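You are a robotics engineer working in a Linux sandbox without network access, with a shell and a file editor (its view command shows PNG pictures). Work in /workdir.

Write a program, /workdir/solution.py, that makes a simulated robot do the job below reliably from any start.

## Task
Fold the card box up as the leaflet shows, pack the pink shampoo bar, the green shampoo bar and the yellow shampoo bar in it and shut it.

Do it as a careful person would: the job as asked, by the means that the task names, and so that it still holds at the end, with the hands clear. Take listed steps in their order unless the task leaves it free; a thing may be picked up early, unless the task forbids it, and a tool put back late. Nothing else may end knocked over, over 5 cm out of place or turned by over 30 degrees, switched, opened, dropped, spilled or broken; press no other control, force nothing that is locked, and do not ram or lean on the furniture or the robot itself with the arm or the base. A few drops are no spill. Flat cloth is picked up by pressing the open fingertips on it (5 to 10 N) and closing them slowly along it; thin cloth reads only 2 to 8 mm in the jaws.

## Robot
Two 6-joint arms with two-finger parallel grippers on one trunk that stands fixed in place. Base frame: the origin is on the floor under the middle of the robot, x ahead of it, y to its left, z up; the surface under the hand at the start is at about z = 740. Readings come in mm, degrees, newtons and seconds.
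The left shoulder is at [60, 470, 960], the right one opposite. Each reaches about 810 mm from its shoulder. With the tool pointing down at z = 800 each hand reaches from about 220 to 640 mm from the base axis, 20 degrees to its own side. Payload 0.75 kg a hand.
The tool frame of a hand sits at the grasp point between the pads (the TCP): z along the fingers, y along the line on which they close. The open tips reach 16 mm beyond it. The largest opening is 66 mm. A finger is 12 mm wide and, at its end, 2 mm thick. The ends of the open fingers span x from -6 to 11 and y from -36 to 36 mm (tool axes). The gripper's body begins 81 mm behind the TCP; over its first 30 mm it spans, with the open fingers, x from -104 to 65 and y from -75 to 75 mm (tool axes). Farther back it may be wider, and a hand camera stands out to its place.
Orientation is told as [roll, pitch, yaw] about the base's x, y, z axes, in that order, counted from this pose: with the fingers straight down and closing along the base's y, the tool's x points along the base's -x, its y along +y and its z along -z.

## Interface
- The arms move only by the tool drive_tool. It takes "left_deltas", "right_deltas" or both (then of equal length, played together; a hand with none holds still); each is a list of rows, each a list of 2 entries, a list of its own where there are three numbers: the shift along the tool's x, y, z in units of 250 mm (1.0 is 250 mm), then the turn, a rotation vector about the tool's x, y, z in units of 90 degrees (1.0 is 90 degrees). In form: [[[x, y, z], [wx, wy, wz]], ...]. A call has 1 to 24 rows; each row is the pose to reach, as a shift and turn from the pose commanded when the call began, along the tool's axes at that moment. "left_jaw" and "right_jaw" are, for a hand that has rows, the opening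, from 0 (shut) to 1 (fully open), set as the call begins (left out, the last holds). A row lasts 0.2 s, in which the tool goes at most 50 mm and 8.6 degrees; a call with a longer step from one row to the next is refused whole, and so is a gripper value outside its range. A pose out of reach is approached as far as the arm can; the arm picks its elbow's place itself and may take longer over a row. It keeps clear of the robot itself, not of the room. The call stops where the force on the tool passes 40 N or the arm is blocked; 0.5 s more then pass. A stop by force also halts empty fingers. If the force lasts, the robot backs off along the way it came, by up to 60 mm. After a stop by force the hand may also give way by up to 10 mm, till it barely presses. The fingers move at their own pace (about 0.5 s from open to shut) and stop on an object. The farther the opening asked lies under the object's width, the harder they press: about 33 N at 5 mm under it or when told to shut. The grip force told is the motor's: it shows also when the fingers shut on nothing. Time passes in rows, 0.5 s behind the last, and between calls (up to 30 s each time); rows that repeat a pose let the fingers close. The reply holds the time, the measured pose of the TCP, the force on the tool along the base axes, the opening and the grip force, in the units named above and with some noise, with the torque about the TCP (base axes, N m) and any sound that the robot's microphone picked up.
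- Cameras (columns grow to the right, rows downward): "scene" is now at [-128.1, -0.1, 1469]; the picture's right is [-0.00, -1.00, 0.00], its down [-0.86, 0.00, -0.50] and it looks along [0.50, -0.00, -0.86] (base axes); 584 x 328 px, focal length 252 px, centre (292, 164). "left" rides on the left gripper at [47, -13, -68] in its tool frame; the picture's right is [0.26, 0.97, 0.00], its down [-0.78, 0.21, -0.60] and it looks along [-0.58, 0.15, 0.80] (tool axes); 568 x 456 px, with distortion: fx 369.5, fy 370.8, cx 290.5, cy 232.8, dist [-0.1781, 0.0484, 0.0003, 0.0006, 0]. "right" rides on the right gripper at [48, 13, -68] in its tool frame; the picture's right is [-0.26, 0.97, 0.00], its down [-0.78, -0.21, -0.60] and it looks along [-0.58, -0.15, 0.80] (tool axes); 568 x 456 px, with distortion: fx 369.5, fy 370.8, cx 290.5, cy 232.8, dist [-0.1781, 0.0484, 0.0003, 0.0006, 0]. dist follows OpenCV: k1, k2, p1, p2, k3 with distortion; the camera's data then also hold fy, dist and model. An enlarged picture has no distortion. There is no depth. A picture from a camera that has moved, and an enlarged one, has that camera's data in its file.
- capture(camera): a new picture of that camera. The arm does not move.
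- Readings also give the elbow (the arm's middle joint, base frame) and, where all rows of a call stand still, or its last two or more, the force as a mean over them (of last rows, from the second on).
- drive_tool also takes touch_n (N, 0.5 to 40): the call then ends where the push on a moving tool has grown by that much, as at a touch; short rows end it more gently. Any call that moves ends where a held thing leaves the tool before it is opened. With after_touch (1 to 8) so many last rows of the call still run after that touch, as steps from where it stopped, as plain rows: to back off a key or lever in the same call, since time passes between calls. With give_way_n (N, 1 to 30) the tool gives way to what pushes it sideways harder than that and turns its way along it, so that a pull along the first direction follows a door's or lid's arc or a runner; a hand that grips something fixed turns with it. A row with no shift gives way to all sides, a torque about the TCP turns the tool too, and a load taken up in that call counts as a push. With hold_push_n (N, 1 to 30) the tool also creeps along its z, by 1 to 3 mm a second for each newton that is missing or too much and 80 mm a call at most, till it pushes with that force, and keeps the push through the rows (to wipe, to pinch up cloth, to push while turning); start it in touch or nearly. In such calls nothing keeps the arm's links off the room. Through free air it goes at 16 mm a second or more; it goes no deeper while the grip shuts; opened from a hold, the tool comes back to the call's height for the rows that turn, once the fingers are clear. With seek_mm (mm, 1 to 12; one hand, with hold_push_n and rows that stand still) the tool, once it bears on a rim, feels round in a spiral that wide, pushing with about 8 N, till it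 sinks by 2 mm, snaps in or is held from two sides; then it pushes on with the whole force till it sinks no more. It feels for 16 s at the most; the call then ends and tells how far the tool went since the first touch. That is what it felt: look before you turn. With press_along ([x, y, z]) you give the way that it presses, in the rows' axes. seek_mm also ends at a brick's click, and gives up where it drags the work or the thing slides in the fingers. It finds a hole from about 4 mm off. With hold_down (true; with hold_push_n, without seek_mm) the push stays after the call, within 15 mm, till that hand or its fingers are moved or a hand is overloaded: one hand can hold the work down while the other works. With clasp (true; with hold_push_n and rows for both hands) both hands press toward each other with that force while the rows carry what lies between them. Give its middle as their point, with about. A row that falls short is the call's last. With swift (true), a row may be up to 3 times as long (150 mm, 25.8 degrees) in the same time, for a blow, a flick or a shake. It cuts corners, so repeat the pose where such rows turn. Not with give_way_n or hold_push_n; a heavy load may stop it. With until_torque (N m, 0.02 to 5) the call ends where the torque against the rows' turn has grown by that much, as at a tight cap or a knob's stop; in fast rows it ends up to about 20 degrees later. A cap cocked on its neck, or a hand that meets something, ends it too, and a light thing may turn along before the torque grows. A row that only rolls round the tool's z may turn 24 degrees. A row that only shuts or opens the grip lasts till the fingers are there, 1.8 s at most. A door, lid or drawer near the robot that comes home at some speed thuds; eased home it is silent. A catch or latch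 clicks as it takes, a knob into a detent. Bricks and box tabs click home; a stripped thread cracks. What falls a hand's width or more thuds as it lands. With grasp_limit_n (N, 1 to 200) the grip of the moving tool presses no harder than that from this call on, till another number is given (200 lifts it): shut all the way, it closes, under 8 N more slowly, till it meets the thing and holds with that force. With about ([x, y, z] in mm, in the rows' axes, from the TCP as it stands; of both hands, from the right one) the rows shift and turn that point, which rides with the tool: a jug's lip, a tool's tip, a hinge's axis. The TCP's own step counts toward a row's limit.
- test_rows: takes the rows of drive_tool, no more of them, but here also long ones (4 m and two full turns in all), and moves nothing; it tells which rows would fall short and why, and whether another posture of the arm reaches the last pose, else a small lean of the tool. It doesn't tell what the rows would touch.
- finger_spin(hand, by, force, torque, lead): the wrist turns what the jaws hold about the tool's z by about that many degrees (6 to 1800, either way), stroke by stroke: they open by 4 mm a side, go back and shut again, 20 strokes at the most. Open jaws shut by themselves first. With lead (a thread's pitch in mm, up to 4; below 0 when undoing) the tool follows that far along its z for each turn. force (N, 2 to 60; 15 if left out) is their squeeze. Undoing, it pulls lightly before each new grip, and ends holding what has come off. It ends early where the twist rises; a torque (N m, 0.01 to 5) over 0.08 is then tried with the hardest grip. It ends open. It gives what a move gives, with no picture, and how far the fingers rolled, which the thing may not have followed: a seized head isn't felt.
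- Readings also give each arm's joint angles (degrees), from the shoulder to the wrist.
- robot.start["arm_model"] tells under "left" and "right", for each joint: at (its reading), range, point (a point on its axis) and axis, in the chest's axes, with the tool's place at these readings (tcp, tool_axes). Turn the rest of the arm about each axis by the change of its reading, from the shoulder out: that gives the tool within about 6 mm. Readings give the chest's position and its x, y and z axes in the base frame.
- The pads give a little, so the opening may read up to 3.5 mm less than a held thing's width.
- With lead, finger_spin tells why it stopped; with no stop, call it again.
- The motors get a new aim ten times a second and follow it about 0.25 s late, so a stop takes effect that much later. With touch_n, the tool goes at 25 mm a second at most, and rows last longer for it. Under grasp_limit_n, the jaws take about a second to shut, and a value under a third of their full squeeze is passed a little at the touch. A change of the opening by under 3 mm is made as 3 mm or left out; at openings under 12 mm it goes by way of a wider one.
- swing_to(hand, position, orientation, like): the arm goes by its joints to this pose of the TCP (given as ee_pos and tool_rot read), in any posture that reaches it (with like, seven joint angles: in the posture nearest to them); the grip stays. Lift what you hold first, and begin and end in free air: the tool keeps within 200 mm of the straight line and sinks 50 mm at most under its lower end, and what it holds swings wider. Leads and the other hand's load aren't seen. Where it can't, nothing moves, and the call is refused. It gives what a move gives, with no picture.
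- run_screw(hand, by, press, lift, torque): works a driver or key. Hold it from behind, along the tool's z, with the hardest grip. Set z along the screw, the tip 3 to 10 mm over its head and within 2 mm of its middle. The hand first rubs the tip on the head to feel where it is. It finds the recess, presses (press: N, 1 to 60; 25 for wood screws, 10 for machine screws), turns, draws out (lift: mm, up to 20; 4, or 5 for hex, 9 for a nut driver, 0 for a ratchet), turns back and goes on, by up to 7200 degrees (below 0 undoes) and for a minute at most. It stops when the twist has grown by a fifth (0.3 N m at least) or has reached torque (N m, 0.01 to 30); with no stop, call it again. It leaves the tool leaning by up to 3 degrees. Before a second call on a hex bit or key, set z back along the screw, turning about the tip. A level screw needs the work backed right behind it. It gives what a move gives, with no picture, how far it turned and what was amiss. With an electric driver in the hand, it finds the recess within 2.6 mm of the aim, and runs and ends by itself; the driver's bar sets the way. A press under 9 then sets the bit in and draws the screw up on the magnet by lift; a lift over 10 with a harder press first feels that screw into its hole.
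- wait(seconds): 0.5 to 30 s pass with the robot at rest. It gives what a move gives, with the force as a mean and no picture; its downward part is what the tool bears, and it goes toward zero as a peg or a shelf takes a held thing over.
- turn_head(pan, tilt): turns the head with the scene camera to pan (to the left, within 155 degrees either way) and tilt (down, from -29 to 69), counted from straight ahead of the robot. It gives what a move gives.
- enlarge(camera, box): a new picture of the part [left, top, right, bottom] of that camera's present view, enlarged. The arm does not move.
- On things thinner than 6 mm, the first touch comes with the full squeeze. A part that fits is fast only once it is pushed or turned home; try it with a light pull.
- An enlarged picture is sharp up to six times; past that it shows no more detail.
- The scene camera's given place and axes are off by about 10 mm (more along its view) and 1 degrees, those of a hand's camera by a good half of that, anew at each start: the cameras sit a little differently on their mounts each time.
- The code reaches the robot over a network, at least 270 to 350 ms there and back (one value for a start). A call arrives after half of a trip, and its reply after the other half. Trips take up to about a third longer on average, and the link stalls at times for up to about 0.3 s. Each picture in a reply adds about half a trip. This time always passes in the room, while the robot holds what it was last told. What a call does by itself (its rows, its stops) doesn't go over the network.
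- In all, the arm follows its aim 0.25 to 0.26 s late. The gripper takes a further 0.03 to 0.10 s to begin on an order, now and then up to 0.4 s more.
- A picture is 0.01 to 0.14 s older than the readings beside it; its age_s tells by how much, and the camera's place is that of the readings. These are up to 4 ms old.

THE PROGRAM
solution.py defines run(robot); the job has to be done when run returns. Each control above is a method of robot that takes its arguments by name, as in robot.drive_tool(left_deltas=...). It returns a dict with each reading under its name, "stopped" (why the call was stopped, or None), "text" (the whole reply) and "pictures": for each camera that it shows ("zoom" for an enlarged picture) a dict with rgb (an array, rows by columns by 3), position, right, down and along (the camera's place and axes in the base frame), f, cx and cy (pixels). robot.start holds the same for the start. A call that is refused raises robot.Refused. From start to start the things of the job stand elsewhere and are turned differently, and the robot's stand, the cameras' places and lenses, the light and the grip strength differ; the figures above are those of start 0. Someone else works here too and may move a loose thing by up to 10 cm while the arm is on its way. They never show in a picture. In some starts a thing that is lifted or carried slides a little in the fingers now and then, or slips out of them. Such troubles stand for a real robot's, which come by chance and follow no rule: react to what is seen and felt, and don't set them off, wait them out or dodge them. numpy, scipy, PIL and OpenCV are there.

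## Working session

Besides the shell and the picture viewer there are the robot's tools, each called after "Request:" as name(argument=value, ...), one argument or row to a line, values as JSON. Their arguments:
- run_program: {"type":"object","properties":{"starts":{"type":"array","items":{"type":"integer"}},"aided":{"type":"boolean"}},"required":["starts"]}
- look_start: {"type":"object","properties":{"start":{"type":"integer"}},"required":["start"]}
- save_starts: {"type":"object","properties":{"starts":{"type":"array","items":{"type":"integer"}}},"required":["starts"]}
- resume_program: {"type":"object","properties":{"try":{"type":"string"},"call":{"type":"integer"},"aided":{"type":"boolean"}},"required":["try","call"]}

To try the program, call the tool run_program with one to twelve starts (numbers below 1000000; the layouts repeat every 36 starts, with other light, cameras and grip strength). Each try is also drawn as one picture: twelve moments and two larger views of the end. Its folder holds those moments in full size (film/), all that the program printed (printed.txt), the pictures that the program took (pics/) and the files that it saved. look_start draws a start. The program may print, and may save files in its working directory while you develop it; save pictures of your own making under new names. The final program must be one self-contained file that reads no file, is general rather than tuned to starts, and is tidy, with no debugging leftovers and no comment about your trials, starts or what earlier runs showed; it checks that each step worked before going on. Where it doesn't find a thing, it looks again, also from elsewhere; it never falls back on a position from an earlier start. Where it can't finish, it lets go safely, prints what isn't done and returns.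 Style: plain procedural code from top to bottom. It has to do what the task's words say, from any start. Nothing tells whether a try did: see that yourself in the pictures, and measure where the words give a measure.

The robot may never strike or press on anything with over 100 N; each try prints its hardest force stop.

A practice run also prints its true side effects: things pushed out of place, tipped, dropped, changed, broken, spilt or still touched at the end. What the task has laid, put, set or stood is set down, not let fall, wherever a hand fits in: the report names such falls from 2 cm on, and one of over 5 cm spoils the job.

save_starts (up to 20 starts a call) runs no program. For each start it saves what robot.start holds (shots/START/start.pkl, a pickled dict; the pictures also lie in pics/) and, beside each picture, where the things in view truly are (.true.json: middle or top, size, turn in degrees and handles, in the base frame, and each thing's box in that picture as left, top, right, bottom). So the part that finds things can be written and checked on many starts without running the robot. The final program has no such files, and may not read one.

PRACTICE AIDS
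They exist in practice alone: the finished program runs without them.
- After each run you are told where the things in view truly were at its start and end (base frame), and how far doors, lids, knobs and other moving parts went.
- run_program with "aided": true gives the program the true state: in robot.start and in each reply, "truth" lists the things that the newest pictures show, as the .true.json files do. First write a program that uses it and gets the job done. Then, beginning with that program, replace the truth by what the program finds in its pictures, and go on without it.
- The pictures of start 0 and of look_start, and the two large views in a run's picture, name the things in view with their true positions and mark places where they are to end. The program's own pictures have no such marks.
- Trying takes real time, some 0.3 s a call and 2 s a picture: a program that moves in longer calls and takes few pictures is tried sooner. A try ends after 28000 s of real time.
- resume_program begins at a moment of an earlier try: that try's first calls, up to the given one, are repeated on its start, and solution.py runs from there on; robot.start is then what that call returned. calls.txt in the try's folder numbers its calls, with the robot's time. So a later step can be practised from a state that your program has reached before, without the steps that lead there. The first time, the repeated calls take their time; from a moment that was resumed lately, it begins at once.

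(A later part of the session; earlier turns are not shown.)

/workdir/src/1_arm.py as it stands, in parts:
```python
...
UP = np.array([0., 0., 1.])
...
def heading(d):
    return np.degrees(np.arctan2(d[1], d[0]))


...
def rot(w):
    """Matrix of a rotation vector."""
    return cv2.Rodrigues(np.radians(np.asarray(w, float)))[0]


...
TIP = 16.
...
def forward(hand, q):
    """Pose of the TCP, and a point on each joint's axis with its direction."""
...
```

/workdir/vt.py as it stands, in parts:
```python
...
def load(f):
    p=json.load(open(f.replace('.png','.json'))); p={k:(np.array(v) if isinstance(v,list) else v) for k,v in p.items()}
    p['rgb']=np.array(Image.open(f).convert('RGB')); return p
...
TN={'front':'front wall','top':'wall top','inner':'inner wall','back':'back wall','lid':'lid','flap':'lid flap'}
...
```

```bash
cd /workdir && export OMP_NUM_THREADS=1 OPENBLAS_NUM_THREADS=1 && python3 mv.py 086_start27 670 700 bar box | cut -c1-170; sed -n 684,702p runs/086_start27/calls.txt | cut -c1-200; ls runs/086_start27/pics | sed -n 1,400p | tr '\n' ' ' | cut -c1-3000 | tail -c 1500; cat runs/086_start27/printed.txt | tail -20
```

```text
670 r raise_back_:1488 tip   -4  216 171.1 err  -2  -0 -0.8 w 65.4 f  0 box -2 0 1 t0 bar-tip [  -1. -534. -152.] tilt 0
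672 r raise_back_:1490 tip   -1   18 175.6 err  -1   0 -5.5 w 65.7 f  0 box -2 0 1 t1 bar-tip [  -4. -336. -157.] tilt 0
673 r raise_back_:1491 tip    0  260 161.0 err   0   3  0.1 w 65.4 f  0 box -2 0 1 t0 bar-tip [  -5. -578. -142.] tilt 0
674 l unpin_front:1443 tip    1 -148  95.3 err   1   0  0.3 w  8.7 f  0 box -2 0 1 t0 bar-tip [  -6. -170.  -76.] tilt 0
675 l raise_back_:1493 tip  -10 -139 209.2 err   2  -2  0.1 w  8.7 f  0 box -2 0 1 t0 bar-tip [   5. -179. -190.] tilt 0
676 l raise_back_:1493 tip   24 -529 276.4 err   2   0  2.4 w 66.0 f  0 box -2 0 1 t0 bar-tip [ -35.   31. -257.] tilt 0
677 r look:899         tip   20  411 272.3 err   1   1 -1.7 w 65.4 f  0 box -2 0 1 t0 bar-tip [ -25. -729. -253.] tilt 0
684 l look_from:876    tip  -19 -499 114.5 err   0   0 -1.5 w 66.0 f  0 box -0 2 0 t0 bar-tip [  1.   3. -95.] tilt 0
686 l take_bar:1661    tip  -18 -498  87.4 err   1  -1  1.4 w 66.0 f  0 box -0 2 0 t0 bar-tip [  0.   2. -68.] tilt 0
687 l take_bar:1662    tip  -14 -497  14.4 err   5  -0 -1.6 w 66.0 f  0 box -0 2 0 t0 bar-tip [-4.  1.  5.] tilt 0
689 l take_bar:1666    tip  -12 -497  13.2 err   7  -0 -2.8 w 49.5 f 14 box -0 2 0 t0 bar-tip [-6.  1.  6.] tilt 0
690 l place_bar:1676   tip  -18 -497  49.5 err   1  -0  3.5 w 49.5 f 14 box -0 2 0 t0 bar-tip [-6.  1.  6.] tilt 1
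691 l place_bar:1680   tip   59 -121  47.8 err   5  -1  1.8 w 49.2 f 14 box -0 2 0 t0 bar-tip [-18.   1. -19.] tilt 36
692 l place_bar:1681   tip   58 -120  65.3 err   5  -0  2.3 w 49.2 f 13 box -0 2 0 t0 bar-tip [-18.   1. -18.] tilt 35
693 l place_bar:1684   tip   57    0  67.1 err   3   0  4.1 w 49.2 f 13 box -6 97 10 t0 bar-tip [-19.   1. -19.] tilt 36
694 l place_bar:1685   tip   57    1  41.6 err   3   1  2.6 w 49.2 f 14 box -7 101 10 t0 bar-tip [-20.   1. -19.] tilt 34
696 l place_bar:1691   tip   70   -1  17.0 err   2  -1  6.0 w 49.5 f 14 box -8 103 11 t0 bar-tip [-28.   2.  -6.] tilt 0
697 l pack_bar:1719    tip   70   -2  10.3 err   3  -2 -0.7 w 60.3 f  0 box -9 110 12 t0 bar-tip [-29.   3.   1.] tilt 0
698 l pack_bar:1720    tip   71   -3 101.4 err   0  -1  1.2 w 60.3 f  0 box -9 110 12 t0 bar-tip [-29.   4. -90.] tilt 0
699 l locate_bar:1637  tip   67   11 241.1 err   0   2  0.8 w 60.3 f  0 box -9 110 12 t0 bar-tip [ -25.  -10. -230.] tilt 0
700 l locate_bar:1637  tip   16 -528 276.8 err   1   1  2.8 w 66.0 f  0 box -9 110 12 t0 bar-tip [ -29.  122. -258.] tilt 0
684 1573.8 s drive_tool
685 1574.2 s capture
686 1575.5 s drive_tool
687 1577.3 s drive_tool
688 1577.7 s capture
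689 1580.6 s drive_tool
690 1581.6 s drive_tool
691 1586.1 s drive_tool
692 1587.1 s drive_tool
693 1588.8 s drive_tool
694 1590.0 s drive_tool
695 1590.3 s capture
696 1593.1 s drive_tool
697 1594.5 s drive_tool
698 1595.9 s drive_tool
699 1597.8 s drive_tool
700 1603.4 s drive_tool
701 1603.7 s enlarge
702 1604.3 s enlarge
04_zoom.json 1104_zoom.png 1105_zoom.json 1105_zoom.png 1108_left.json 1108_left.png 1111_left.json 1111_left.png 1122_zoom.json 1122_zoom.png 1123_zoom.json 1123_zoom.png 1126_left.json 1126_left.png 1129_left.json 1129_left.png 1142_zoom.json 1142_zoom.png 1143_zoom.json 1143_zoom.png 1146_left.json 1146_left.png 1149_left.json 1149_left.png 1161_zoom.json 1161_zoom.png 1162_zoom.json 1162_zoom.png 1165_left.json 1165_left.png 1168_left.json 1168_left.png 123_zoom.json 123_zoom.png 126_right.json 126_right.png 152_zoom.json 152_zoom.png 178_zoom.json 178_zoom.png 179_zoom.json 179_zoom.png 190_zoom.json 190_zoom.png 205_zoom.json 205_zoom.png 220_zoom.json 220_zoom.png 235_zoom.json 235_zoom.png 259_zoom.json 259_zoom.png 281_zoom.json 281_zoom.png 282_zoom.json 282_zoom.png 292_zoom.json 292_zoom.png 335_zoom.json 335_zoom.png 340_zoom.json 340_zoom.png 356_zoom.json 356_zoom.png 358_right.json 358_right.png 360_right.json 360_right.png 377_zoom.json 377_zoom.png 379_right.json 379_right.png 381_right.json 381_right.png 395_zoom.json 395_zoom.png 397_right.json 397_right.png 399_right.json 399_right.png 406_left.json 406_left.png 417_zoom.json 417_zoom.png 419_right.json 419_right.png 421_right.json 421_right.png 423_zoom.json 423_zoom.png 433_zoom.json 433_zoom.png 438_left.json 438_left.png 468_zoom.json 468_zoom.png 469_zoom.json 469_zoom.png 479_zoom.json 479_zoom.png 495_zoom.json 495_zoom.png 507_zoom.json 507_zoom.png 509_right.json 509_right.png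 511_right.json 511
Trying to pack the bars: the pink bar is not in its place.
Trying to pack the bars: the left hand does not reach [278. -86. 879.].
Trying to pack the bars: the left hand does not reach [275. -83. 895.].
Trying to pack the bars: the pink bar is not in its place.
Not done: pack the bars, shut the lid.
```

```bash
cd /workdir && export OMP_NUM_THREADS=1 OPENBLAS_NUM_THREADS=1 && cat > t23.py <<'EOF'
from vt import *
L=pickle.load(open(sorted(glob.glob(f'runs/{sys.argv[1]}*'),key=len)[0]+'/log.pkl','rb')); a,b=map(int,sys.argv[2:4])
for e in L:
    if e['kind'] in('move','pic') and a<=e['n']<=b:
        print(e['n'],e['kind'],[(np.round(t['centre']).tolist(),round(t['yaw']),t.get('tilt')) for t in e['bars']])
EOF
python3 t23.py 086_start27 683 702
cat > t24.py <<'EOF'
"measured lid angle against the true one"
from vt import *
for r in sorted(sum((glob.glob(f'runs/{a}*/log.pkl') for a in sys.argv[1:]),[])):
    L=pickle.load(open(r,'rb')); on=False; out=r[5:-8]
    for e in L:
        if e['kind']=='step': on=e['k']==11
        if on and e['kind']=='move' and e['hand']=='right' and e['who'].split(':')[0] in('shut_lid','press_lid') and e['push'][2]<0:
            p,R=forward(e['hand'],e['read']+e['offset'])[:2]; B=rot(UP*e['est'][1]); now=lambda n:e['now'].get(TN[n],np.nan)
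            t=(p+R@(0,0,TIP)-e['est'][0])@B
            out+=' | %.0f/%.0f B%.0f'%(heading((t[1]-71.5,t[2]-46.6))%360-90,now('lid')+now('back')-90,now('back'))
    print(out)
EOF
python3 t24.py 086
```

```text
683 pic [([343.0, 438.0, 759.0], -176, 0), ([340.0, 348.0, 759.0], 170, 0), ([336.0, 258.0, 759.0], -179, 0)]
684 move [([343.0, 438.0, 759.0], -176, 0), ([340.0, 348.0, 759.0], 170, 0), ([336.0, 258.0, 759.0], -179, 0)]
685 pic [([343.0, 438.0, 759.0], -176, 0), ([340.0, 348.0, 759.0], 170, 0), ([336.0, 258.0, 759.0], -179, 0)]
686 move [([343.0, 438.0, 759.0], -176, 0), ([340.0, 348.0, 759.0], 170, 0), ([336.0, 258.0, 759.0], -179, 0)]
687 move [([343.0, 438.0, 759.0], -176, 0), ([340.0, 348.0, 759.0], 170, 0), ([336.0, 258.0, 759.0], -179, 0)]
688 pic [([343.0, 438.0, 759.0], -176, 0), ([340.0, 348.0, 759.0], 170, 0), ([336.0, 258.0, 759.0], -179, 0)]
689 move [([343.0, 438.0, 759.0], -177, 0), ([340.0, 348.0, 759.0], 170, 0), ([336.0, 258.0, 759.0], -179, 0)]
690 move [([349.0, 438.0, 795.0], -177, 1), ([340.0, 348.0, 759.0], 170, 0), ([336.0, 258.0, 759.0], -179, 0)]
691 move [([289.0, 61.0, 769.0], -176, 36), ([339.0, 347.0, 759.0], 170, 0), ([336.0, 258.0, 759.0], -179, 0)]
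692 move [([290.0, 61.0, 787.0], -176, 35), ([339.0, 347.0, 759.0], 170, 0), ([336.0, 258.0, 759.0], -179, 0)]
693 move [([294.0, -60.0, 788.0], -176, 36), ([339.0, 347.0, 759.0], 170, 0), ([336.0, 258.0, 759.0], -179, 0)]
694 move [([295.0, -61.0, 763.0], -176, 34), ([339.0, 347.0, 759.0], 170, 0), ([336.0, 258.0, 759.0], -179, 0)]
695 pic [([295.0, -61.0, 763.0], -177, 33), ([339.0, 347.0, 759.0], 170, 0), ([336.0, 258.0, 759.0], -179, 0)]
696 move [([290.0, -60.0, 751.0], -178, 0), ([339.0, 347.0, 759.0], 170, 0), ([336.0, 258.0, 759.0], -179, 0)]
697 move [([290.0, -60.0, 751.0], -178, 0), ([339.0, 347.0, 759.0], 170, 0), ([336.0, 258.0, 759.0], -179, 0)]
698 move [([290.0, -60.0, 751.0], -178, 0), ([339.0, 347.0, 759.0], 170, 0), ([336.0, 258.0, 759.0], -179, 0)]
699 move [([290.0, -60.0, 751.0], -178, 0), ([339.0, 347.0, 759.0], 170, 0), ([336.0, 258.0, 759.0], -179, 0)]
700 move [([290.0, -60.0, 751.0], -178, 0), ([339.0, 347.0, 759.0], 170, 0), ([336.0, 258.0, 759.0], -179, 0)]
701 pic [([290.0, -60.0, 751.0], -178, 0), ([339.0, 347.0, 759.0], 170, 0), ([336.0, 258.0, 759.0], -179, 0)]
702 pic [([290.0, -60.0, 751.0], -178, 0), ([339.0, 347.0, 759.0], 170, 0), ([336.0, 258.0, 759.0], -179, 0)]
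086_start13 | 62/62 B91 | 70/71 B91 | 77/78 B90 | 91/93 B88
086_start14 | 65/66 B91 | 72/74 B91 | 72/74 B92 | 86/89 B91 | 66/70 B85 | 74/79 B86 | 81/85 B87 | 87/90 B87 | 68/70 B86 | 72/74 B88 | 78/80 B86 | 88/90 B88
086_start16 | 64/62 B91 | 71/70 B91 | 75/75 B90 | 90/93 B88
086_start17 | 62/62 B91 | 73/75 B91 | 76/78 B91 | 90/93 B89
086_start18 | 64/64 B91 | 72/74 B90 | 78/80 B87 | 91/93 B88
086_start20 | 63/62 B91 | 71/72 B91 | 73/74 B91 | 76/74 B91 | 62/63 B91 | 73/74 B91 | 73/74 B91 | 76/74 B91 | 66/67 B91 | 74/75 B90 | 77/78 B91 | 91/93 B88
086_start21 | 67/66 B91 | 74/74 B90 | 76/76 B90 | 91/93 B88
086_start24 | 63/63 B91 | 71/71 B91 | 77/79 B88 | 90/93 B88
086_start25
086_start26 | 62/62 B91 | 71/72 B91 | 78/80 B87 | 90/93 B87
086_start27
086_start35 | 65/65 B91 | 73/73 B90 | 78/79 B89 | 91/93 B88
```

```bash
cd /workdir && python3 -c "
from PIL import Image
import glob
fs=['runs/086_start27/pics/%s.png'%n for n in ('685_left','688_left','695_left')]
ims=[Image.open(f).convert('RGB') for f in fs]
W=sum(i.width for i in ims);m=Image.new('RGB',(W,ims[0].height));x=0
for i in ims: m.paste(i,(x,0));x+=i.width
m.save('m.png')"
```

```text
Traceback (most recent call last):
  File "<string>", line 5, in <module>
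    ims=[Image.open(f).convert('RGB') for f in fs]
         ~~~~~~~~~~^^^
FileNotFoundError: [Errno 2] No such file or directory: 'runs/086_start27/pics/685_left.png'
```

View /workdir/m.png

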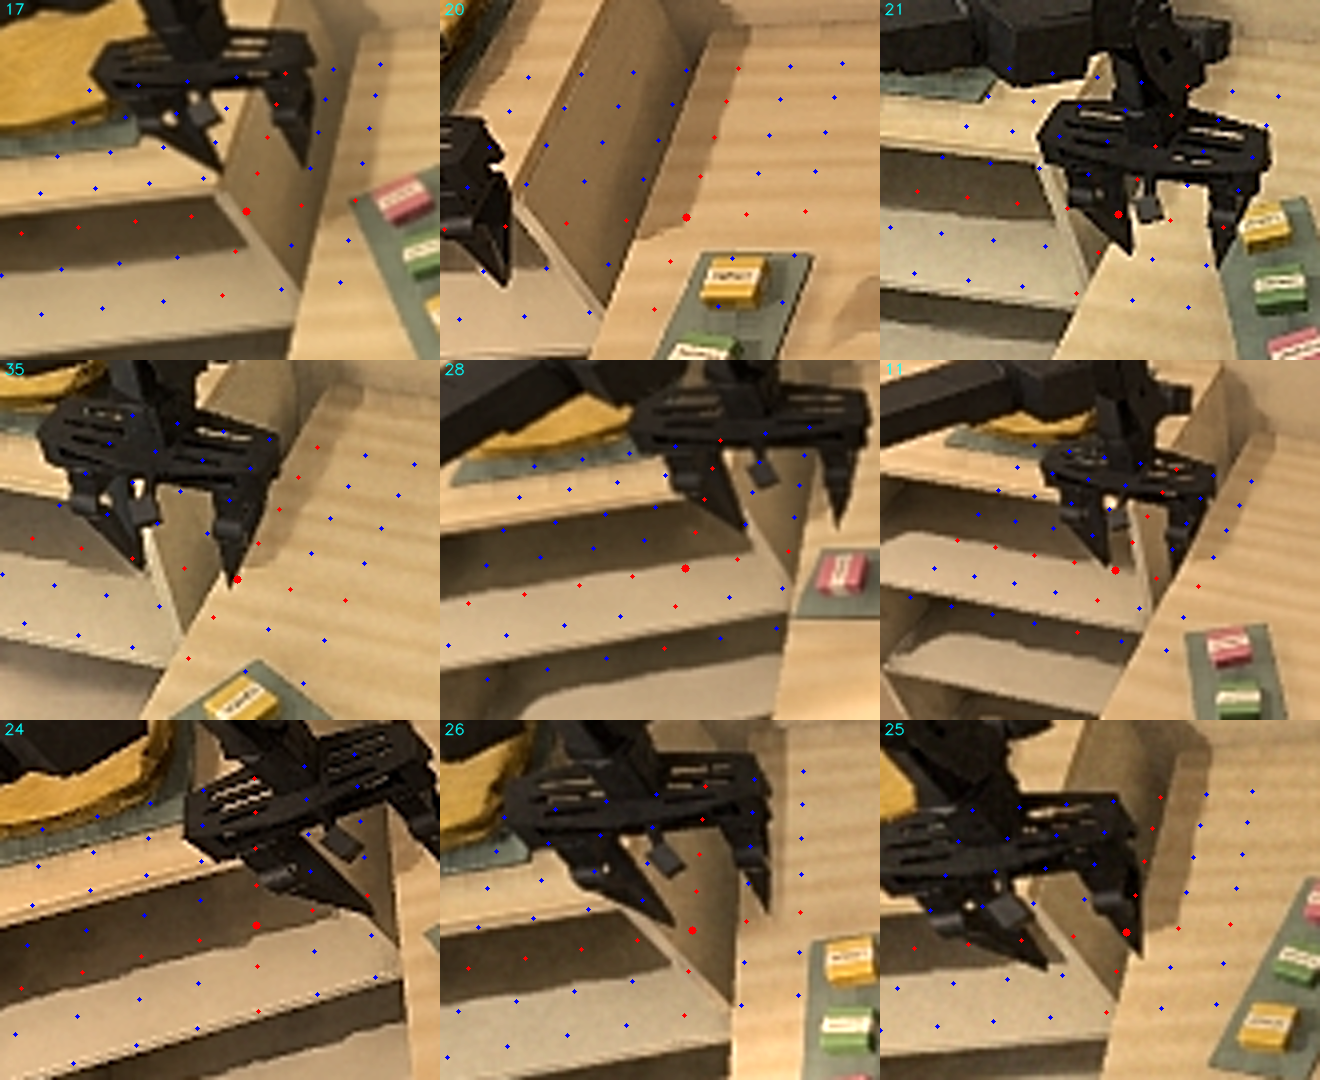

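```bash
cd /workdir && ls runs/086_start27/pics | grep -E '^(68|69|70).*png'; cat vt.py | head -40; python3 -c "
from PIL import Image
import glob
fs=sorted(glob.glob('runs/086_start27/pics/6[89]?_left.png'))
print(fs)
ims=[Image.open(f).convert('RGB') for f in fs]
W=sum(i.width for i in ims);m=Image.new('RGB',(W,ims[0].height));x=0
for i in ims: m.paste(i,(x,0));x+=i.width
m.save('m.png')"
```

```text
686_zoom.png
688_right.png
690_right.png
705_zoom.png
706_zoom.png
"dev helpers: load the source parts into one namespace, load pictures, draw fits"
import json,pickle,glob,sys,time,os,re
import numpy as np
from PIL import Image
_src=''.join(open(f).read() for f in sorted(glob.glob('/workdir/src/[0-9]_*.py')))
exec(compile(_src,'src','exec'),globals())
warnings.simplefilter('ignore'); np.set_printoptions(precision=1,suppress=True,linewidth=200)
def load(f):
    p=json.load(open(f.replace('.png','.json'))); p={k:(np.array(v) if isinstance(v,list) else v) for k,v in p.items()}
    p['rgb']=np.array(Image.open(f).convert('RGB')); return p
def draw(p,fit=None,eye=None,angle=None,k=1):
    im=cv2.resize(p['rgb'],None,fx=k,fy=k,interpolation=cv2.INTER_CUBIC); im=np.uint8(np.clip(im*(190/np.percentile(im,97)),0,255))
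    m=fit.marks if fit else visible_marks(p,eye,angle,MARKS.kind>=0)
    for i,q in enumerate(m.pixel):
        c=(0,0,255) if not fit else (0,255,0) if m.index[i] in fit.matched else (255,0,0) if m.index[i] in fit.shown else (0,120,255)
        cv2.circle(im,(int((q[0]+.5)*k*16-8),int((q[1]+.5)*k*16-8)),16,c,-1,cv2.LINE_AA,4)
    return im
def sheet(ims,cols=3,out='/workdir/m.png',labels=None):
    h=max(i.shape[0] for i in ims); w=max(i.shape[1] for i in ims); W=np.zeros((h*((len(ims)+cols-1)//cols),w*cols,3),np.uint8)
    for k,i in enumerate(ims):
        i=np.ascontiguousarray(i)
        if labels: cv2.putText(i,str(labels[k]),(4,14),0,.5,(0,255,255),1,cv2.LINE_AA)
        W[h*(k//cols):h*(k//cols)+i.shape[0],w*(k%cols):w*(k%cols)+i.shape[1]]=i
    Image.fromarray(W).save(out)
TN={'front':'front wall','top':'wall top','inner':'inner wall','back':'back wall','lid':'lid','flap':'lid flap'}
for s,n in ((1,'right'),(-1,'left')):
    TN.update({('side',s):n+' side',('wing',s):n+' lid wing',('front ear',s):n+' front ear',('back ear',s):n+' back ear'})
import copy
def runlog(run):
    L=pickle.load(open(f'/workdir/runs/{run}/log.pkl','rb')); F=sorted((f for f in glob.glob(f'/workdir/runs/{run}/pics/*.png') if '/000_' not in f),key=lambda f:int(os.path.basename(f).split('_')[0]))
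    P=[e for e in L if e['kind']=='pic']
    for e,f in zip(P[::-1],F[::-1]): e['file']=f; assert e['cam'] in f
    return L
def restore(st):
    vars(box).update(copy.deepcopy(st['box'])); rig.scene_pose=st['scene_pose']
    for h in HANDS: vars(arms[h]).update(copy.deepcopy(st['arms'][h]))
def picof(run,e):
    global call
    rig.reading=e['reading']; p=load(e['file'])
    if e['cam'] in HANDS:
[]Traceback (most recent call last):
  File "<string>", line 7, in <module>
    W=sum(i.width for i in ims);m=Image.new('RGB',(W,ims[0].height));x=0
                                                     ~~~^^^
IndexError: list index out of range
```

View /workdir/m.png

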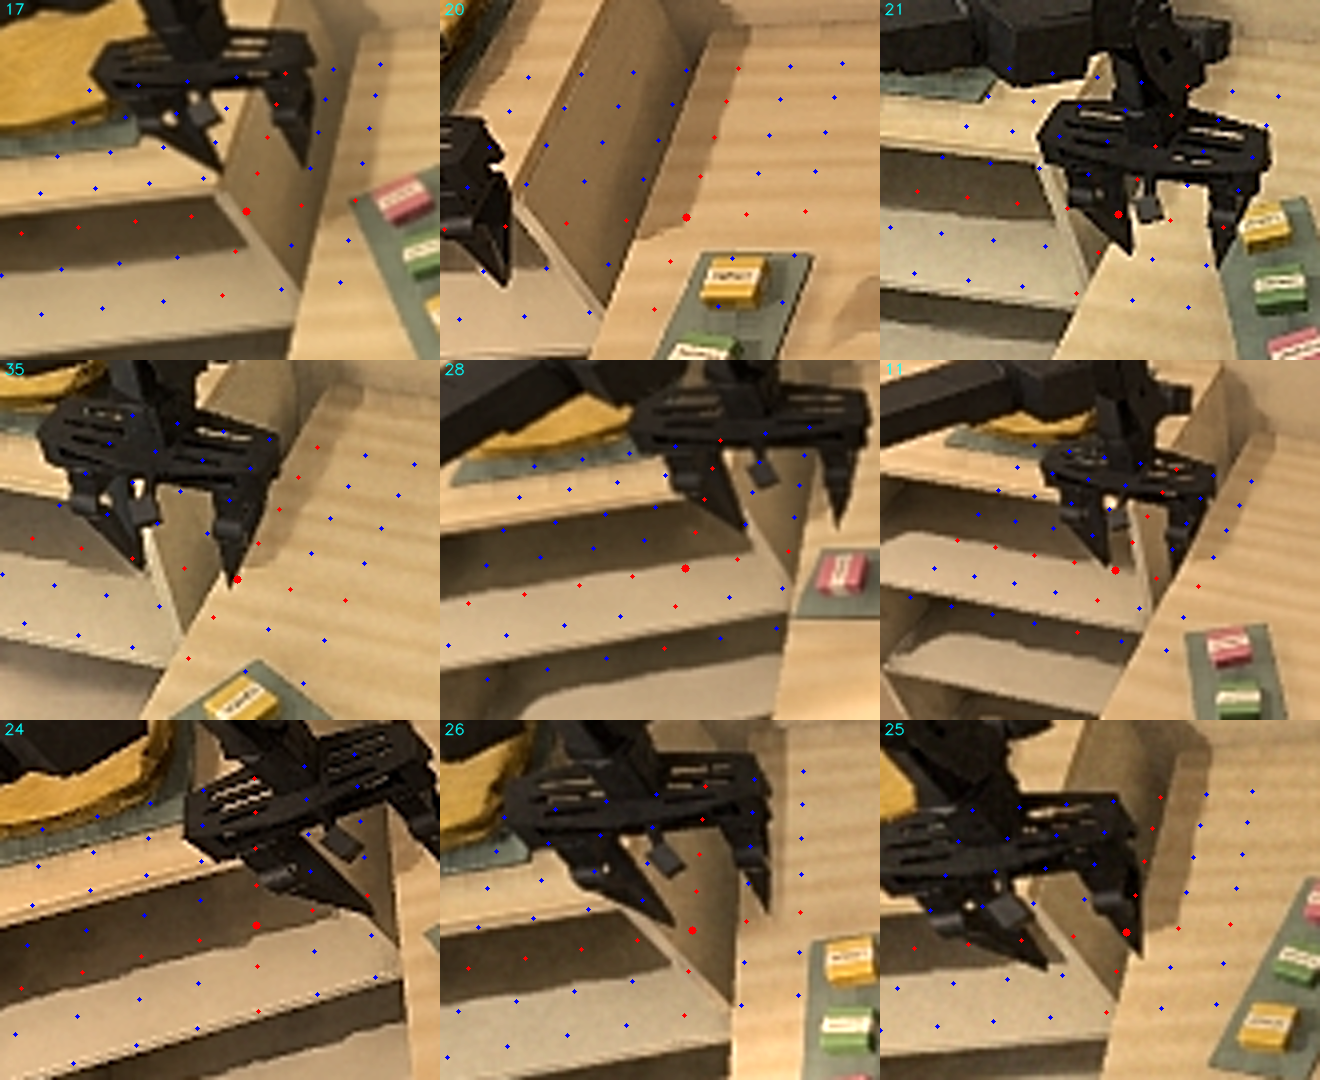

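```bash
cd /workdir && export OMP_NUM_THREADS=1 OPENBLAS_NUM_THREADS=1 && cat b1.py; sed -n 40,60p vt.py; python3 b1.py 086_start27:688 086_start27:695 086_start27:709 && echo done
```

```text
"b1.py RUN:n ..: repeat bar searches and draw"
import vt
from vt import *
ims=[]; lab=[]
for a in sys.argv[1:]:
    r,n=a.split(':'); run=os.path.basename(glob.glob(f'runs/{r}*')[0]); e=[e for e in runlog(run) if e['kind']=='pic' and e['n']==int(n)][0]
    restore(e['state']); vars(job).update(e['state']['job']); q=picof(run,e)
    im=np.uint8(np.clip(q['rgb']*(190/np.percentile(q['rgb'],97)),0,255)); s=a
    for camera,colour,foot in e['find']:
        m=hue_mask(q,colour); cs,_=cv2.findContours(m,cv2.RETR_LIST,cv2.CHAIN_APPROX_NONE); cv2.drawContours(im,cs,-1,(0,0,255),1)
        cs,_=cv2.findContours(np.uint8(q['layers'][...,2]>0),cv2.RETR_LIST,cv2.CHAIN_APPROX_NONE); cv2.drawContours(im,cs,-1,(255,255,0),1)
        b=find_bar(q,camera,colour,foot)
        if b:
            cv2.polylines(im,[cv2.convexHull(np.int32(project(q,camera,b.p+BAR@rot(UP*b.yaw).T)))],True,(255,0,0),1); s+=' e%.1f'%b.error
    ims.append(im); lab.append(s)
sheet(ims,3,labels=lab)
    if e['cam'] in HANDS:
        call=lambda *a,**k:{'pictures':{e['cam']:p}}; return hand_picture(e['cam'])
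    return prepare(p,[(rig.scene_pose,PLATE)])
def true_state(e):
    b=e['T']['card box']; return vec(*b['centre'][:2],TABLE),b['yaw'],{n:(e['T'].get(TN[n],{}).get('now',0) if n!='base' else 0) for n in NAMES}
def reobserve(run,e):
    "repeat an observation; returns picture, ok, last fit"
    global refine
    restore(e['state']); q=picof(run,e); fits=[]; r=refine
    def refine(*a,**k):
        f=r(*a,**k); fits.append(f); return f
    try: ok=observe(q,*e['observe'])
    finally: refine=r
    return q,ok,fits
done
```

View /workdir/m.png

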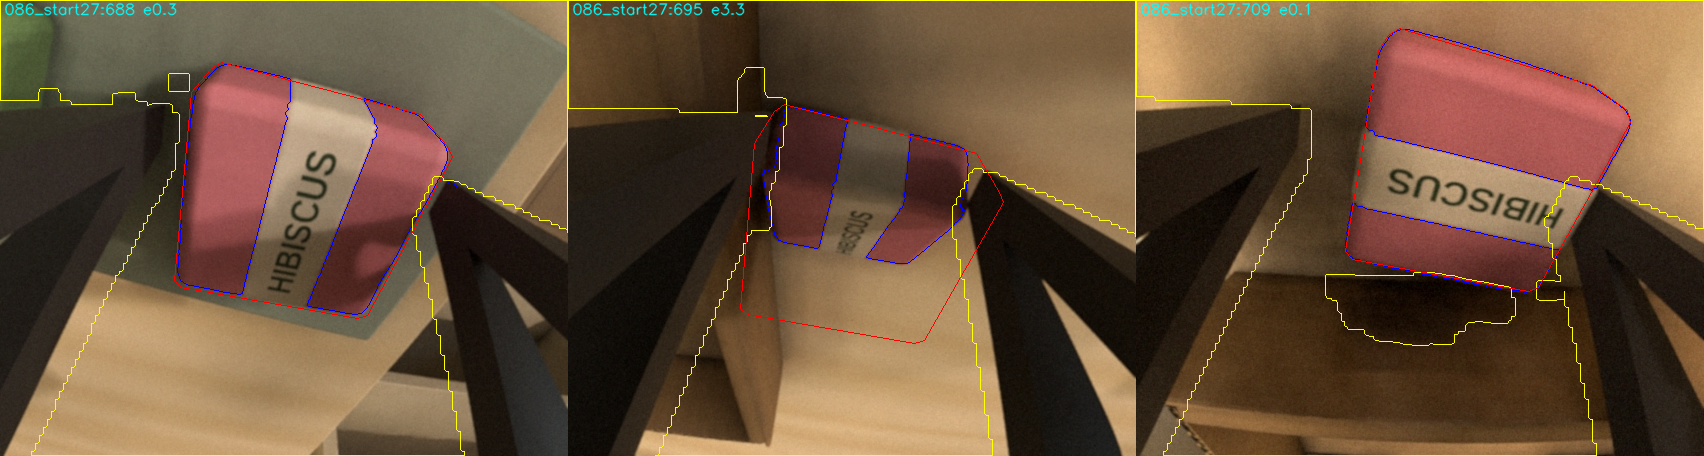

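```bash
cd /workdir && export OMP_NUM_THREADS=1 OPENBLAS_NUM_THREADS=1 && grep -n "STEP 11" runs/086_start20/dbg.txt; n=$(grep "STEP 11" runs/086_start20/dbg.txt | head -1 | awk '{print $1}'); python3 mv.py 086_start20 $n 2000 B L P w+ w- s+ s- F T I box | grep -E "shut_lid|bring_lid" | cut -c1-190; sed -n 1,45p src/2_sight.py
```

```text
135:738 1646s ==== STEP 11 shut the lid
144:768 1711s ==== STEP 11 shut the lid
156:798 1771s ==== STEP 11 shut the lid
745 r bring_lid_o:1764 tip    0  257 161.4 err   0   1 -1.6 w 65.9 f  0 F 90 T 81 I 98 B nan L -1 P 56 s+ 90 w+ nan s- 89 w- nan box -4 -4 -0 t0
746 r bring_lid_o:1766 tip    2  -12 139.2 err   2  -1 -0.9 w 65.8 f  0 F 90 T 81 I 98 B nan L 39 P 56 s+ 90 w+ 97 s- 89 w- 96 box -4 -4 -0 t0
747 r bring_lid_o:1767 tip    3   13 113.9 err   3  -3 -1.1 w  0.0 f 26 F 90 T 81 I 98 B 90 L 40 P 56 s+ nan w+ 97 s- 89 w- 96 box -4 -4 -0 t0
748 r bring_lid_o:1772 tip    2    2  85.6 err   1   1  1.3 w  0.0 f 26 F 89 T 82 I 97 B 91 L 61 P 54 s+ nan w+ 97 s- nan w- 96 box -4 -4 -0 t0
749 l shut_lid:1785    tip   -6  -67  51.1 err  -6  -3  0.9 w  7.8 f  0 F 91 T 83 I 96 B 91 L 59 P 94 s+ nan w+ 97 s- nan w- 96 box -7 -6 1 t0
750 r shut_lid:1787    tip   -2   -1  84.2 err  -2   1  6.0 w  0.0 f 26 F 91 T 84 I 95 B 91 L 62 P 95 s+ nan w+ 97 s- nan w- 96 box -7 -6 1 t0
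751 r shut_lid:1787    tip   -2   -5  72.7 err  -2   0  2.5 w  0.0 f 25 F 91 T 86 I 93 B 91 L 71 P 106 s+ nan w+ 97 s- nan w- 96 box -7 -6 1 t0
752 r shut_lid:1787    tip   -2   -6  69.6 err  -2   1  4.8 w  0.0 f 26 F 91 T 86 I 93 B 91 L 73 P 107 s+ nan w+ 97 s- nan w- 96 box -7 -6 1 t0
753 l shut_lid:1790    tip   -6  -65  52.6 err  -6  -2  1.0 w 11.8 f  0 F 91 T 86 I 93 B 91 L 73 P 112 s+ nan w+ 97 s- nan w- 97 box -7 -6 1 t0
754 l shut_lid:1790    tip   -6  -64  54.1 err  -6  -3  0.9 w 15.0 f  0 F 90 T 86 I 93 B 91 L 73 P 117 s+ nan w+ 97 s- nan w- 97 box -8 -6 1 t0
755 l shut_lid:1790    tip   -6  -64  55.8 err  -6  -4  0.7 w 19.5 f  0 F 89 T 87 I 92 B 91 L 72 P 124 s+ nan w+ 97 s- nan w- 98 box -8 -6 1 t0
756 l shut_lid:1793    tip   -0  -67  47.7 err  -0   1 -0.4 w  0.0 f 24 F 89 T 87 I 92 B 91 L 73 P 100 s+ nan w+ 97 s- nan w- 98 box -8 -7 1 t0
758 l shut_lid:1795    tip  -10 -138 207.6 err   2  -1 -1.8 w  0.0 f 23 F 89 T 87 I 92 B 91 L 73 P 95 s+ 90 w+ 97 s- nan w- 100 box -8 -10 1 t0
759 l shut_lid:1795    tip   21 -531 274.9 err   2  -0  0.9 w 65.9 f  0 F 89 T 87 I 92 B 91 L 73 P 95 s+ 90 w+ 97 s- nan w- 103 box -8 -10 1 t0
760 r shut_lid:1796    tip   -8  -18  69.0 err  -7  -9 20.4 w  0.0 f 26 F 89 T 89 I 90 B 91 L 73 P 95 s+ 90 w+ 97 s- nan w- 106 box -12 -18 1 t0
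761 r shut_lid:1798    tip   -9  -17  79.1 err  -2   1  0.6 w  0.0 f 26 F 89 T 89 I 90 B 90 L 67 P 70 s+ nan w+ 97 s- 89 w- 97 box -13 -18 1 t0
762 r shut_lid:1798    tip   -9  -17 109.2 err   0  -1  0.1 w  0.0 f 26 F 89 T 89 I 90 B 84 L 58 P 69 s+ nan w+ 97 s- 89 w- 96 box -12 -20 1 t0
763 r shut_lid:1798    tip   -8  -17 190.3 err   1   0  1.1 w  0.0 f 26 F 89 T 89 I 90 B 50 L 42 P 69 s+ nan w+ 97 s- 89 w- 96 box -12 -20 1 t0
764 r shut_lid:1799    tip   25  409 275.0 err   1  -0  1.0 w 65.9 f  0 F nan T nan I nan B 46 L 40 P 69 s+ nan w+ 97 s- nan w- 96 box -12 -20 1 t0
776 r bring_lid_o:1770 tip    1  177 109.8 err   1   1 -3.0 w  0.0 f 26 F 90 T 89 I 90 B nan L 40 P 69 s+ 90 w+ 97 s- 89 w- 96 box -3 -5 -1 t0
777 r bring_lid_o:1771 tip   -1   48  71.0 err  -1  -0 -1.3 w  0.0 f 26 F 90 T 89 I 90 B 83 L 57 P 69 s+ nan w+ nan s- nan w- 96 box -3 -5 -1 t0
778 r bring_lid_o:1772 tip   -0    2  84.4 err  -0   1  0.1 w  0.0 f 26 F 90 T 91 I 88 B 88 L 65 P 69 s+ nan w+ 97 s- nan w- 96 box -3 -5 -1 t0
779 l shut_lid:1785    tip   -3  -65  50.4 err  -3  -1  0.2 w  7.4 f  0 F 91 T 94 I 85 B 90 L 61 P 97 s+ nan w+ 97 s- nan w- 96 box -3 -5 -1 t0
780 r shut_lid:1787    tip   -1   -1  84.4 err  -1   1  6.3 w  0.0 f 25 F 91 T 94 I 85 B 91 L 62 P 95 s+ nan w+ 97 s- nan w- 96 box -3 -5 -1 t0
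781 r shut_lid:1787    tip   -1   -5  70.7 err  -1   0  0.5 w  0.0 f 25 F 91 T 94 I 85 B 91 L 73 P 107 s+ nan w+ 97 s- nan w- 96 box -3 -6 -1 t0
782 r shut_lid:1787    tip   -1   -6  69.7 err  -1   1  4.9 w  0.0 f 25 F 91 T 94 I 85 B 91 L 73 P 108 s+ nan w+ 97 s- nan w- 96 box -3 -6 -1 t0
783 l shut_lid:1790    tip   -3  -64  52.4 err  -3  -1  0.7 w 11.7 f  0 F 90 T 94 I 85 B 92 L 73 P 113 s+ nan w+ 97 s- nan w- 96 box -3 -6 -1 t0
784 l shut_lid:1790    tip   -3  -64  53.9 err  -3  -2  0.7 w 15.2 f  0 F 89 T 94 I 85 B 92 L 72 P 118 s+ nan w+ 97 s- nan w- 96 box -3 -6 0 t0
785 l shut_lid:1790    tip   -3  -63  55.1 err  -3  -3 -0.0 w 19.0 f  0 F 89 T 94 I 85 B 91 L 72 P 124 s+ nan w+ 97 s- nan w- 96 box -4 -7 0 t0
786 l shut_lid:1793    tip    0  -68  47.4 err   0   0 -0.6 w  0.0 f 25 F 89 T 94 I 85 B 91 L 73 P 99 s+ nan w+ 97 s- nan w- 97 box -5 -8 0 t0
788 l shut_lid:1795    tip  -11 -139 206.1 err   2  -2 -1.4 w  0.0 f 26 F 89 T 94 I 85 B 91 L 73 P 95 s+ nan w+ 97 s- 90 w- 97 box -5 -11 0 t0
789 l shut_lid:1795    tip   27 -516 276.9 err  -0   0  2.9 w 65.9 f  0 F 89 T 94 I 85 B 91 L 73 P 95 s+ nan w+ 97 s- 90 w- 97 box -5 -11 0 t0
790 r shut_lid:1796    tip   -7  -17  69.1 err  -7  -8 20.5 w  0.0 f 26 F 89 T 94 I 85 B 91 L 73 P 95 s+ nan w+ 97 s- 90 w- 99 box -8 -16 0 t0
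791 r shut_lid:1798    tip   -8  -15  79.3 err  -1   1  0.7 w  0.0 f 26 F 89 T 94 I 85 B 91 L 67 P 71 s+ nan w+ 97 s- 90 w- 97 box -8 -16 0 t0
792 r shut_lid:1798    tip   -8  -16 109.6 err  -0  -1  0.3 w  0.0 f 26 F 89 T 94 I 85 B 84 L 58 P 71 s+ nan w+ 97 s- 90 w- 96 box -8 -17 0 t0
793 r shut_lid:1798    tip   -8  -16 190.0 err  -0   0  0.4 w  0.0 f 26 F 89 T 94 I 85 B 50 L 42 P 71 s+ nan w+ 97 s- 90 w- 96 box -8 -18 0 t0
794 r shut_lid:1799    tip   36  424 276.7 err   0   0  2.7 w 65.9 f  0 F nan T nan I nan B 47 L 40 P 71 s+ nan w+ 97 s- nan w- 96 box -8 -18 0 t0
806 r bring_lid_o:1770 tip    0  173 118.4 err  -0   1 -2.2 w  0.0 f 26 F 89 T 94 I 85 B nan L 40 P 71 s+ 90 w+ 97 s- 90 w- 96 box -3 -5 -0 t0
807 r bring_lid_o:1771 tip    1   47  70.1 err   1  -1 -2.3 w  0.0 f 25 F 90 T 94 I 85 B 87 L 53 P 71 s+ nan w+ nan s- nan w- 96 box -3 -5 -0 t0
808 r bring_lid_o:1772 tip   -0    1  84.6 err  -0   0  0.3 w  0.0 f 25 F 89 T 95 I 84 B 89 L 63 P 71 s+ nan w+ 97 s- nan w- 96 box -3 -5 -0 t0
809 l shut_lid:1785    tip   -2  -64  50.3 err  -2  -1  0.0 w  7.7 f  0 F 91 T 94 I 85 B 91 L 61 P 97 s+ nan w+ 97 s- nan w- 96 box -3 -5 -0 t0
810 r shut_lid:1787    tip   -2   -2  78.8 err  -2  -0  0.8 w  0.0 f 25 F 91 T 94 I 85 B 91 L 67 P 103 s+ nan w+ 97 s- nan w- 96 box -3 -5 -0 t0
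811 r shut_lid:1787    tip   -1   -4  69.0 err  -1   1 -1.2 w  0.0 f 26 F 91 T 94 I 85 B 90 L 75 P 107 s+ nan w+ 97 s- nan w- 96 box -3 -5 -0 t0
812 r shut_lid:1787    tip   -1   -6  64.6 err  -1   1 -0.1 w  0.0 f 25 F 91 T 94 I 85 B 91 L 78 P 109 s+ nan w+ 97 s- nan w- 96 box -3 -5 -0 t0
813 l shut_lid:1790    tip   -1  -64  51.7 err  -1  -1  0.1 w 10.6 f  0 F 89 T 94 I 85 B 91 L 78 P 113 s+ nan w+ 97 s- nan w- 96 box -4 -5 -0 t0
814 l shut_lid:1790    tip   -2  -63  52.8 err  -2  -2 -0.4 w 13.0 f  0 F 89 T 94 I 85 B 91 L 77 P 118 s+ nan w+ 97 s- nan w- 96 box -4 -5 -0 t0
815 l shut_lid:1790    tip   -3  -64  55.3 err  -3  -4  0.1 w 18.4 f  0 F 89 T 94 I 85 B 89 L 77 P 123 s+ nan w+ 97 s- nan w- 96 box -5 -6 1 t0
816 l shut_lid:1793    tip    1  -66  47.6 err   1   2 -0.4 w  0.0 f 26 F 89 T 94 I 85 B 87 L 84 P 92 s+ nan w+ 97 s- nan w- 96 box -5 -6 1 t0
818 l shut_lid:1795    tip  -11 -139 203.6 err   2  -2 -2.0 w  0.0 f 26 F 89 T 94 I 85 B 86 L 86 P 91 s+ nan w+ 97 s- 90 w- 96 box -2 -10 1 t0
819 l shut_lid:1795    tip   27 -503 277.0 err  -1   0  3.0 w 65.9 f  0 F 89 T 94 I 85 B 86 L 86 P 91 s+ nan w+ 97 s- 90 w- 96 box -2 -10 1 t0
820 r shut_lid:1796    tip    0   -9  45.8 err   0  -0 -2.2 w  0.0 f 25 F 89 T 94 I 85 B 88 L 95 P 85 s+ nan w+ 97 s- 90 w- 96 box -2 -10 1 t0
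821 r shut_lid:1798    tip   -2  -10  56.7 err  -2  -1  0.8 w  0.0 f 26 F 89 T 94 I 85 B 87 L 95 P 85 s+ nan w+ 97 s- 90 w- 96 box -2 -10 1 t0
822 r shut_lid:1798    tip   -1  -10  85.6 err   1  -0 -1.1 w  0.0 f 25 F 89 T 94 I 85 B 87 L 95 P 85 s+ nan w+ 97 s- 90 w- 96 box -2 -10 1 t0
823 r shut_lid:1798    tip   -2  -10 165.1 err  -1  -0 -0.5 w  0.0 f 25 F 89 T 94 I 85 B 87 L 95 P 85 s+ nan w+ 97 s- 90 w- 96 box -2 -10 1 t0
824 r shut_lid:1799    tip   48  435 275.5 err   2  -1  1.5 w 65.9 f  0 F nan T nan I nan B nan L nan P nan s+ nan w+ nan s- nan w- nan box -2 -10 1 t0


# ---------------------------------------------------------------- the box as hinged panels

CARD = 3.


def mirrored(half):
    return [(-u, v) for u, v in half] + half[::-1]


def list_panels():
    """Each panel's parent, a point on its crease, its outward direction and its flat outline."""
    tabbed = [(93, -123.4), (91, -165.1), (70.5, -165.1), (69, -168.2), (37, -168.2), (35.5, -165.1)]
    panels = {
        'base': (None, (0, 0), (0, 0), mirrored([(96.5, 71.5), (96.5, -71.5)])),
        'front': ('base', (0, -71.5), (0, -1), mirrored([(98, -71.5), (98, -116.6)])),
        'top': ('front', (0, -116.6), (0, -1), mirrored([(94, -116.6), (94, -123.4)])),
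        'inner': ('top', (0, -123.4), (0, -1), mirrored(tabbed)),
        'back': ('base', (0, 71.5), (0, 1), mirrored([(96.5, 116.6), (96.5, 71.5)])),
        'lid': ('back', (0, 116.6), (0, 1), mirrored([(92.3, 249.6), (92.3, 116.6)])),
        'flap': ('lid', (0, 249.6), (0, 1), mirrored([(75.4, 286.3), (86.5, 249.6)]))}
    wing = [(92.3, 123.5), (101, 124.5), (112, 133.5), (121.5, 146), (128, 164), (128, 229.6), (92.3, 242.6)]
    front_ear = [(99.3, -68.2), (99.3, -126), (129.3, -126), (139.8, -106.5), (139.8, -68.2)]
    back_ear = [(139.8, 68.2), (139.8, 100), (129.3, 120.6), (99.3, 120.6), (99.3, 68.2)]
    side = [(96.5, -68.2), (141.5, -68.2), (141.5, 68.2), (96.5, 68.2)]
    for s in (1, -1):
        for name, parent, at, out, outline in (
                ('side', 'base', (96.5, 0), (s, 0), side),
                ('wing', 'lid', (92.3, 190), (s, 0), wing),
                ('front ear', ('side', s), (120, -68.2), (0, -1), front_ear),
                ('back ear', ('side', s), (120, 68.2), (0, 1), back_ear)):
            panels[name, s] = (parent, (s * at[0], at[1]), out, [(s * u, v) for u, v in outline[::s]])
    return {name: (parent, vec(*at, CARD / 2), vec(*out, 0), np.array(outline, float))
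            for name, (parent, at, out, outline) in panels.items()}


PANELS = list_panels()
NAMES = list(PANELS)
CUT, CREASE, SLOT = range(3)


def list_marks():
    """Points along all cut edges, creases and slots: place, direction, kind and panel."""
    lines = [(vec(38 * s, -64), vec(68 * s, -64), SLOT, 0) for s in (1, -1)]
```

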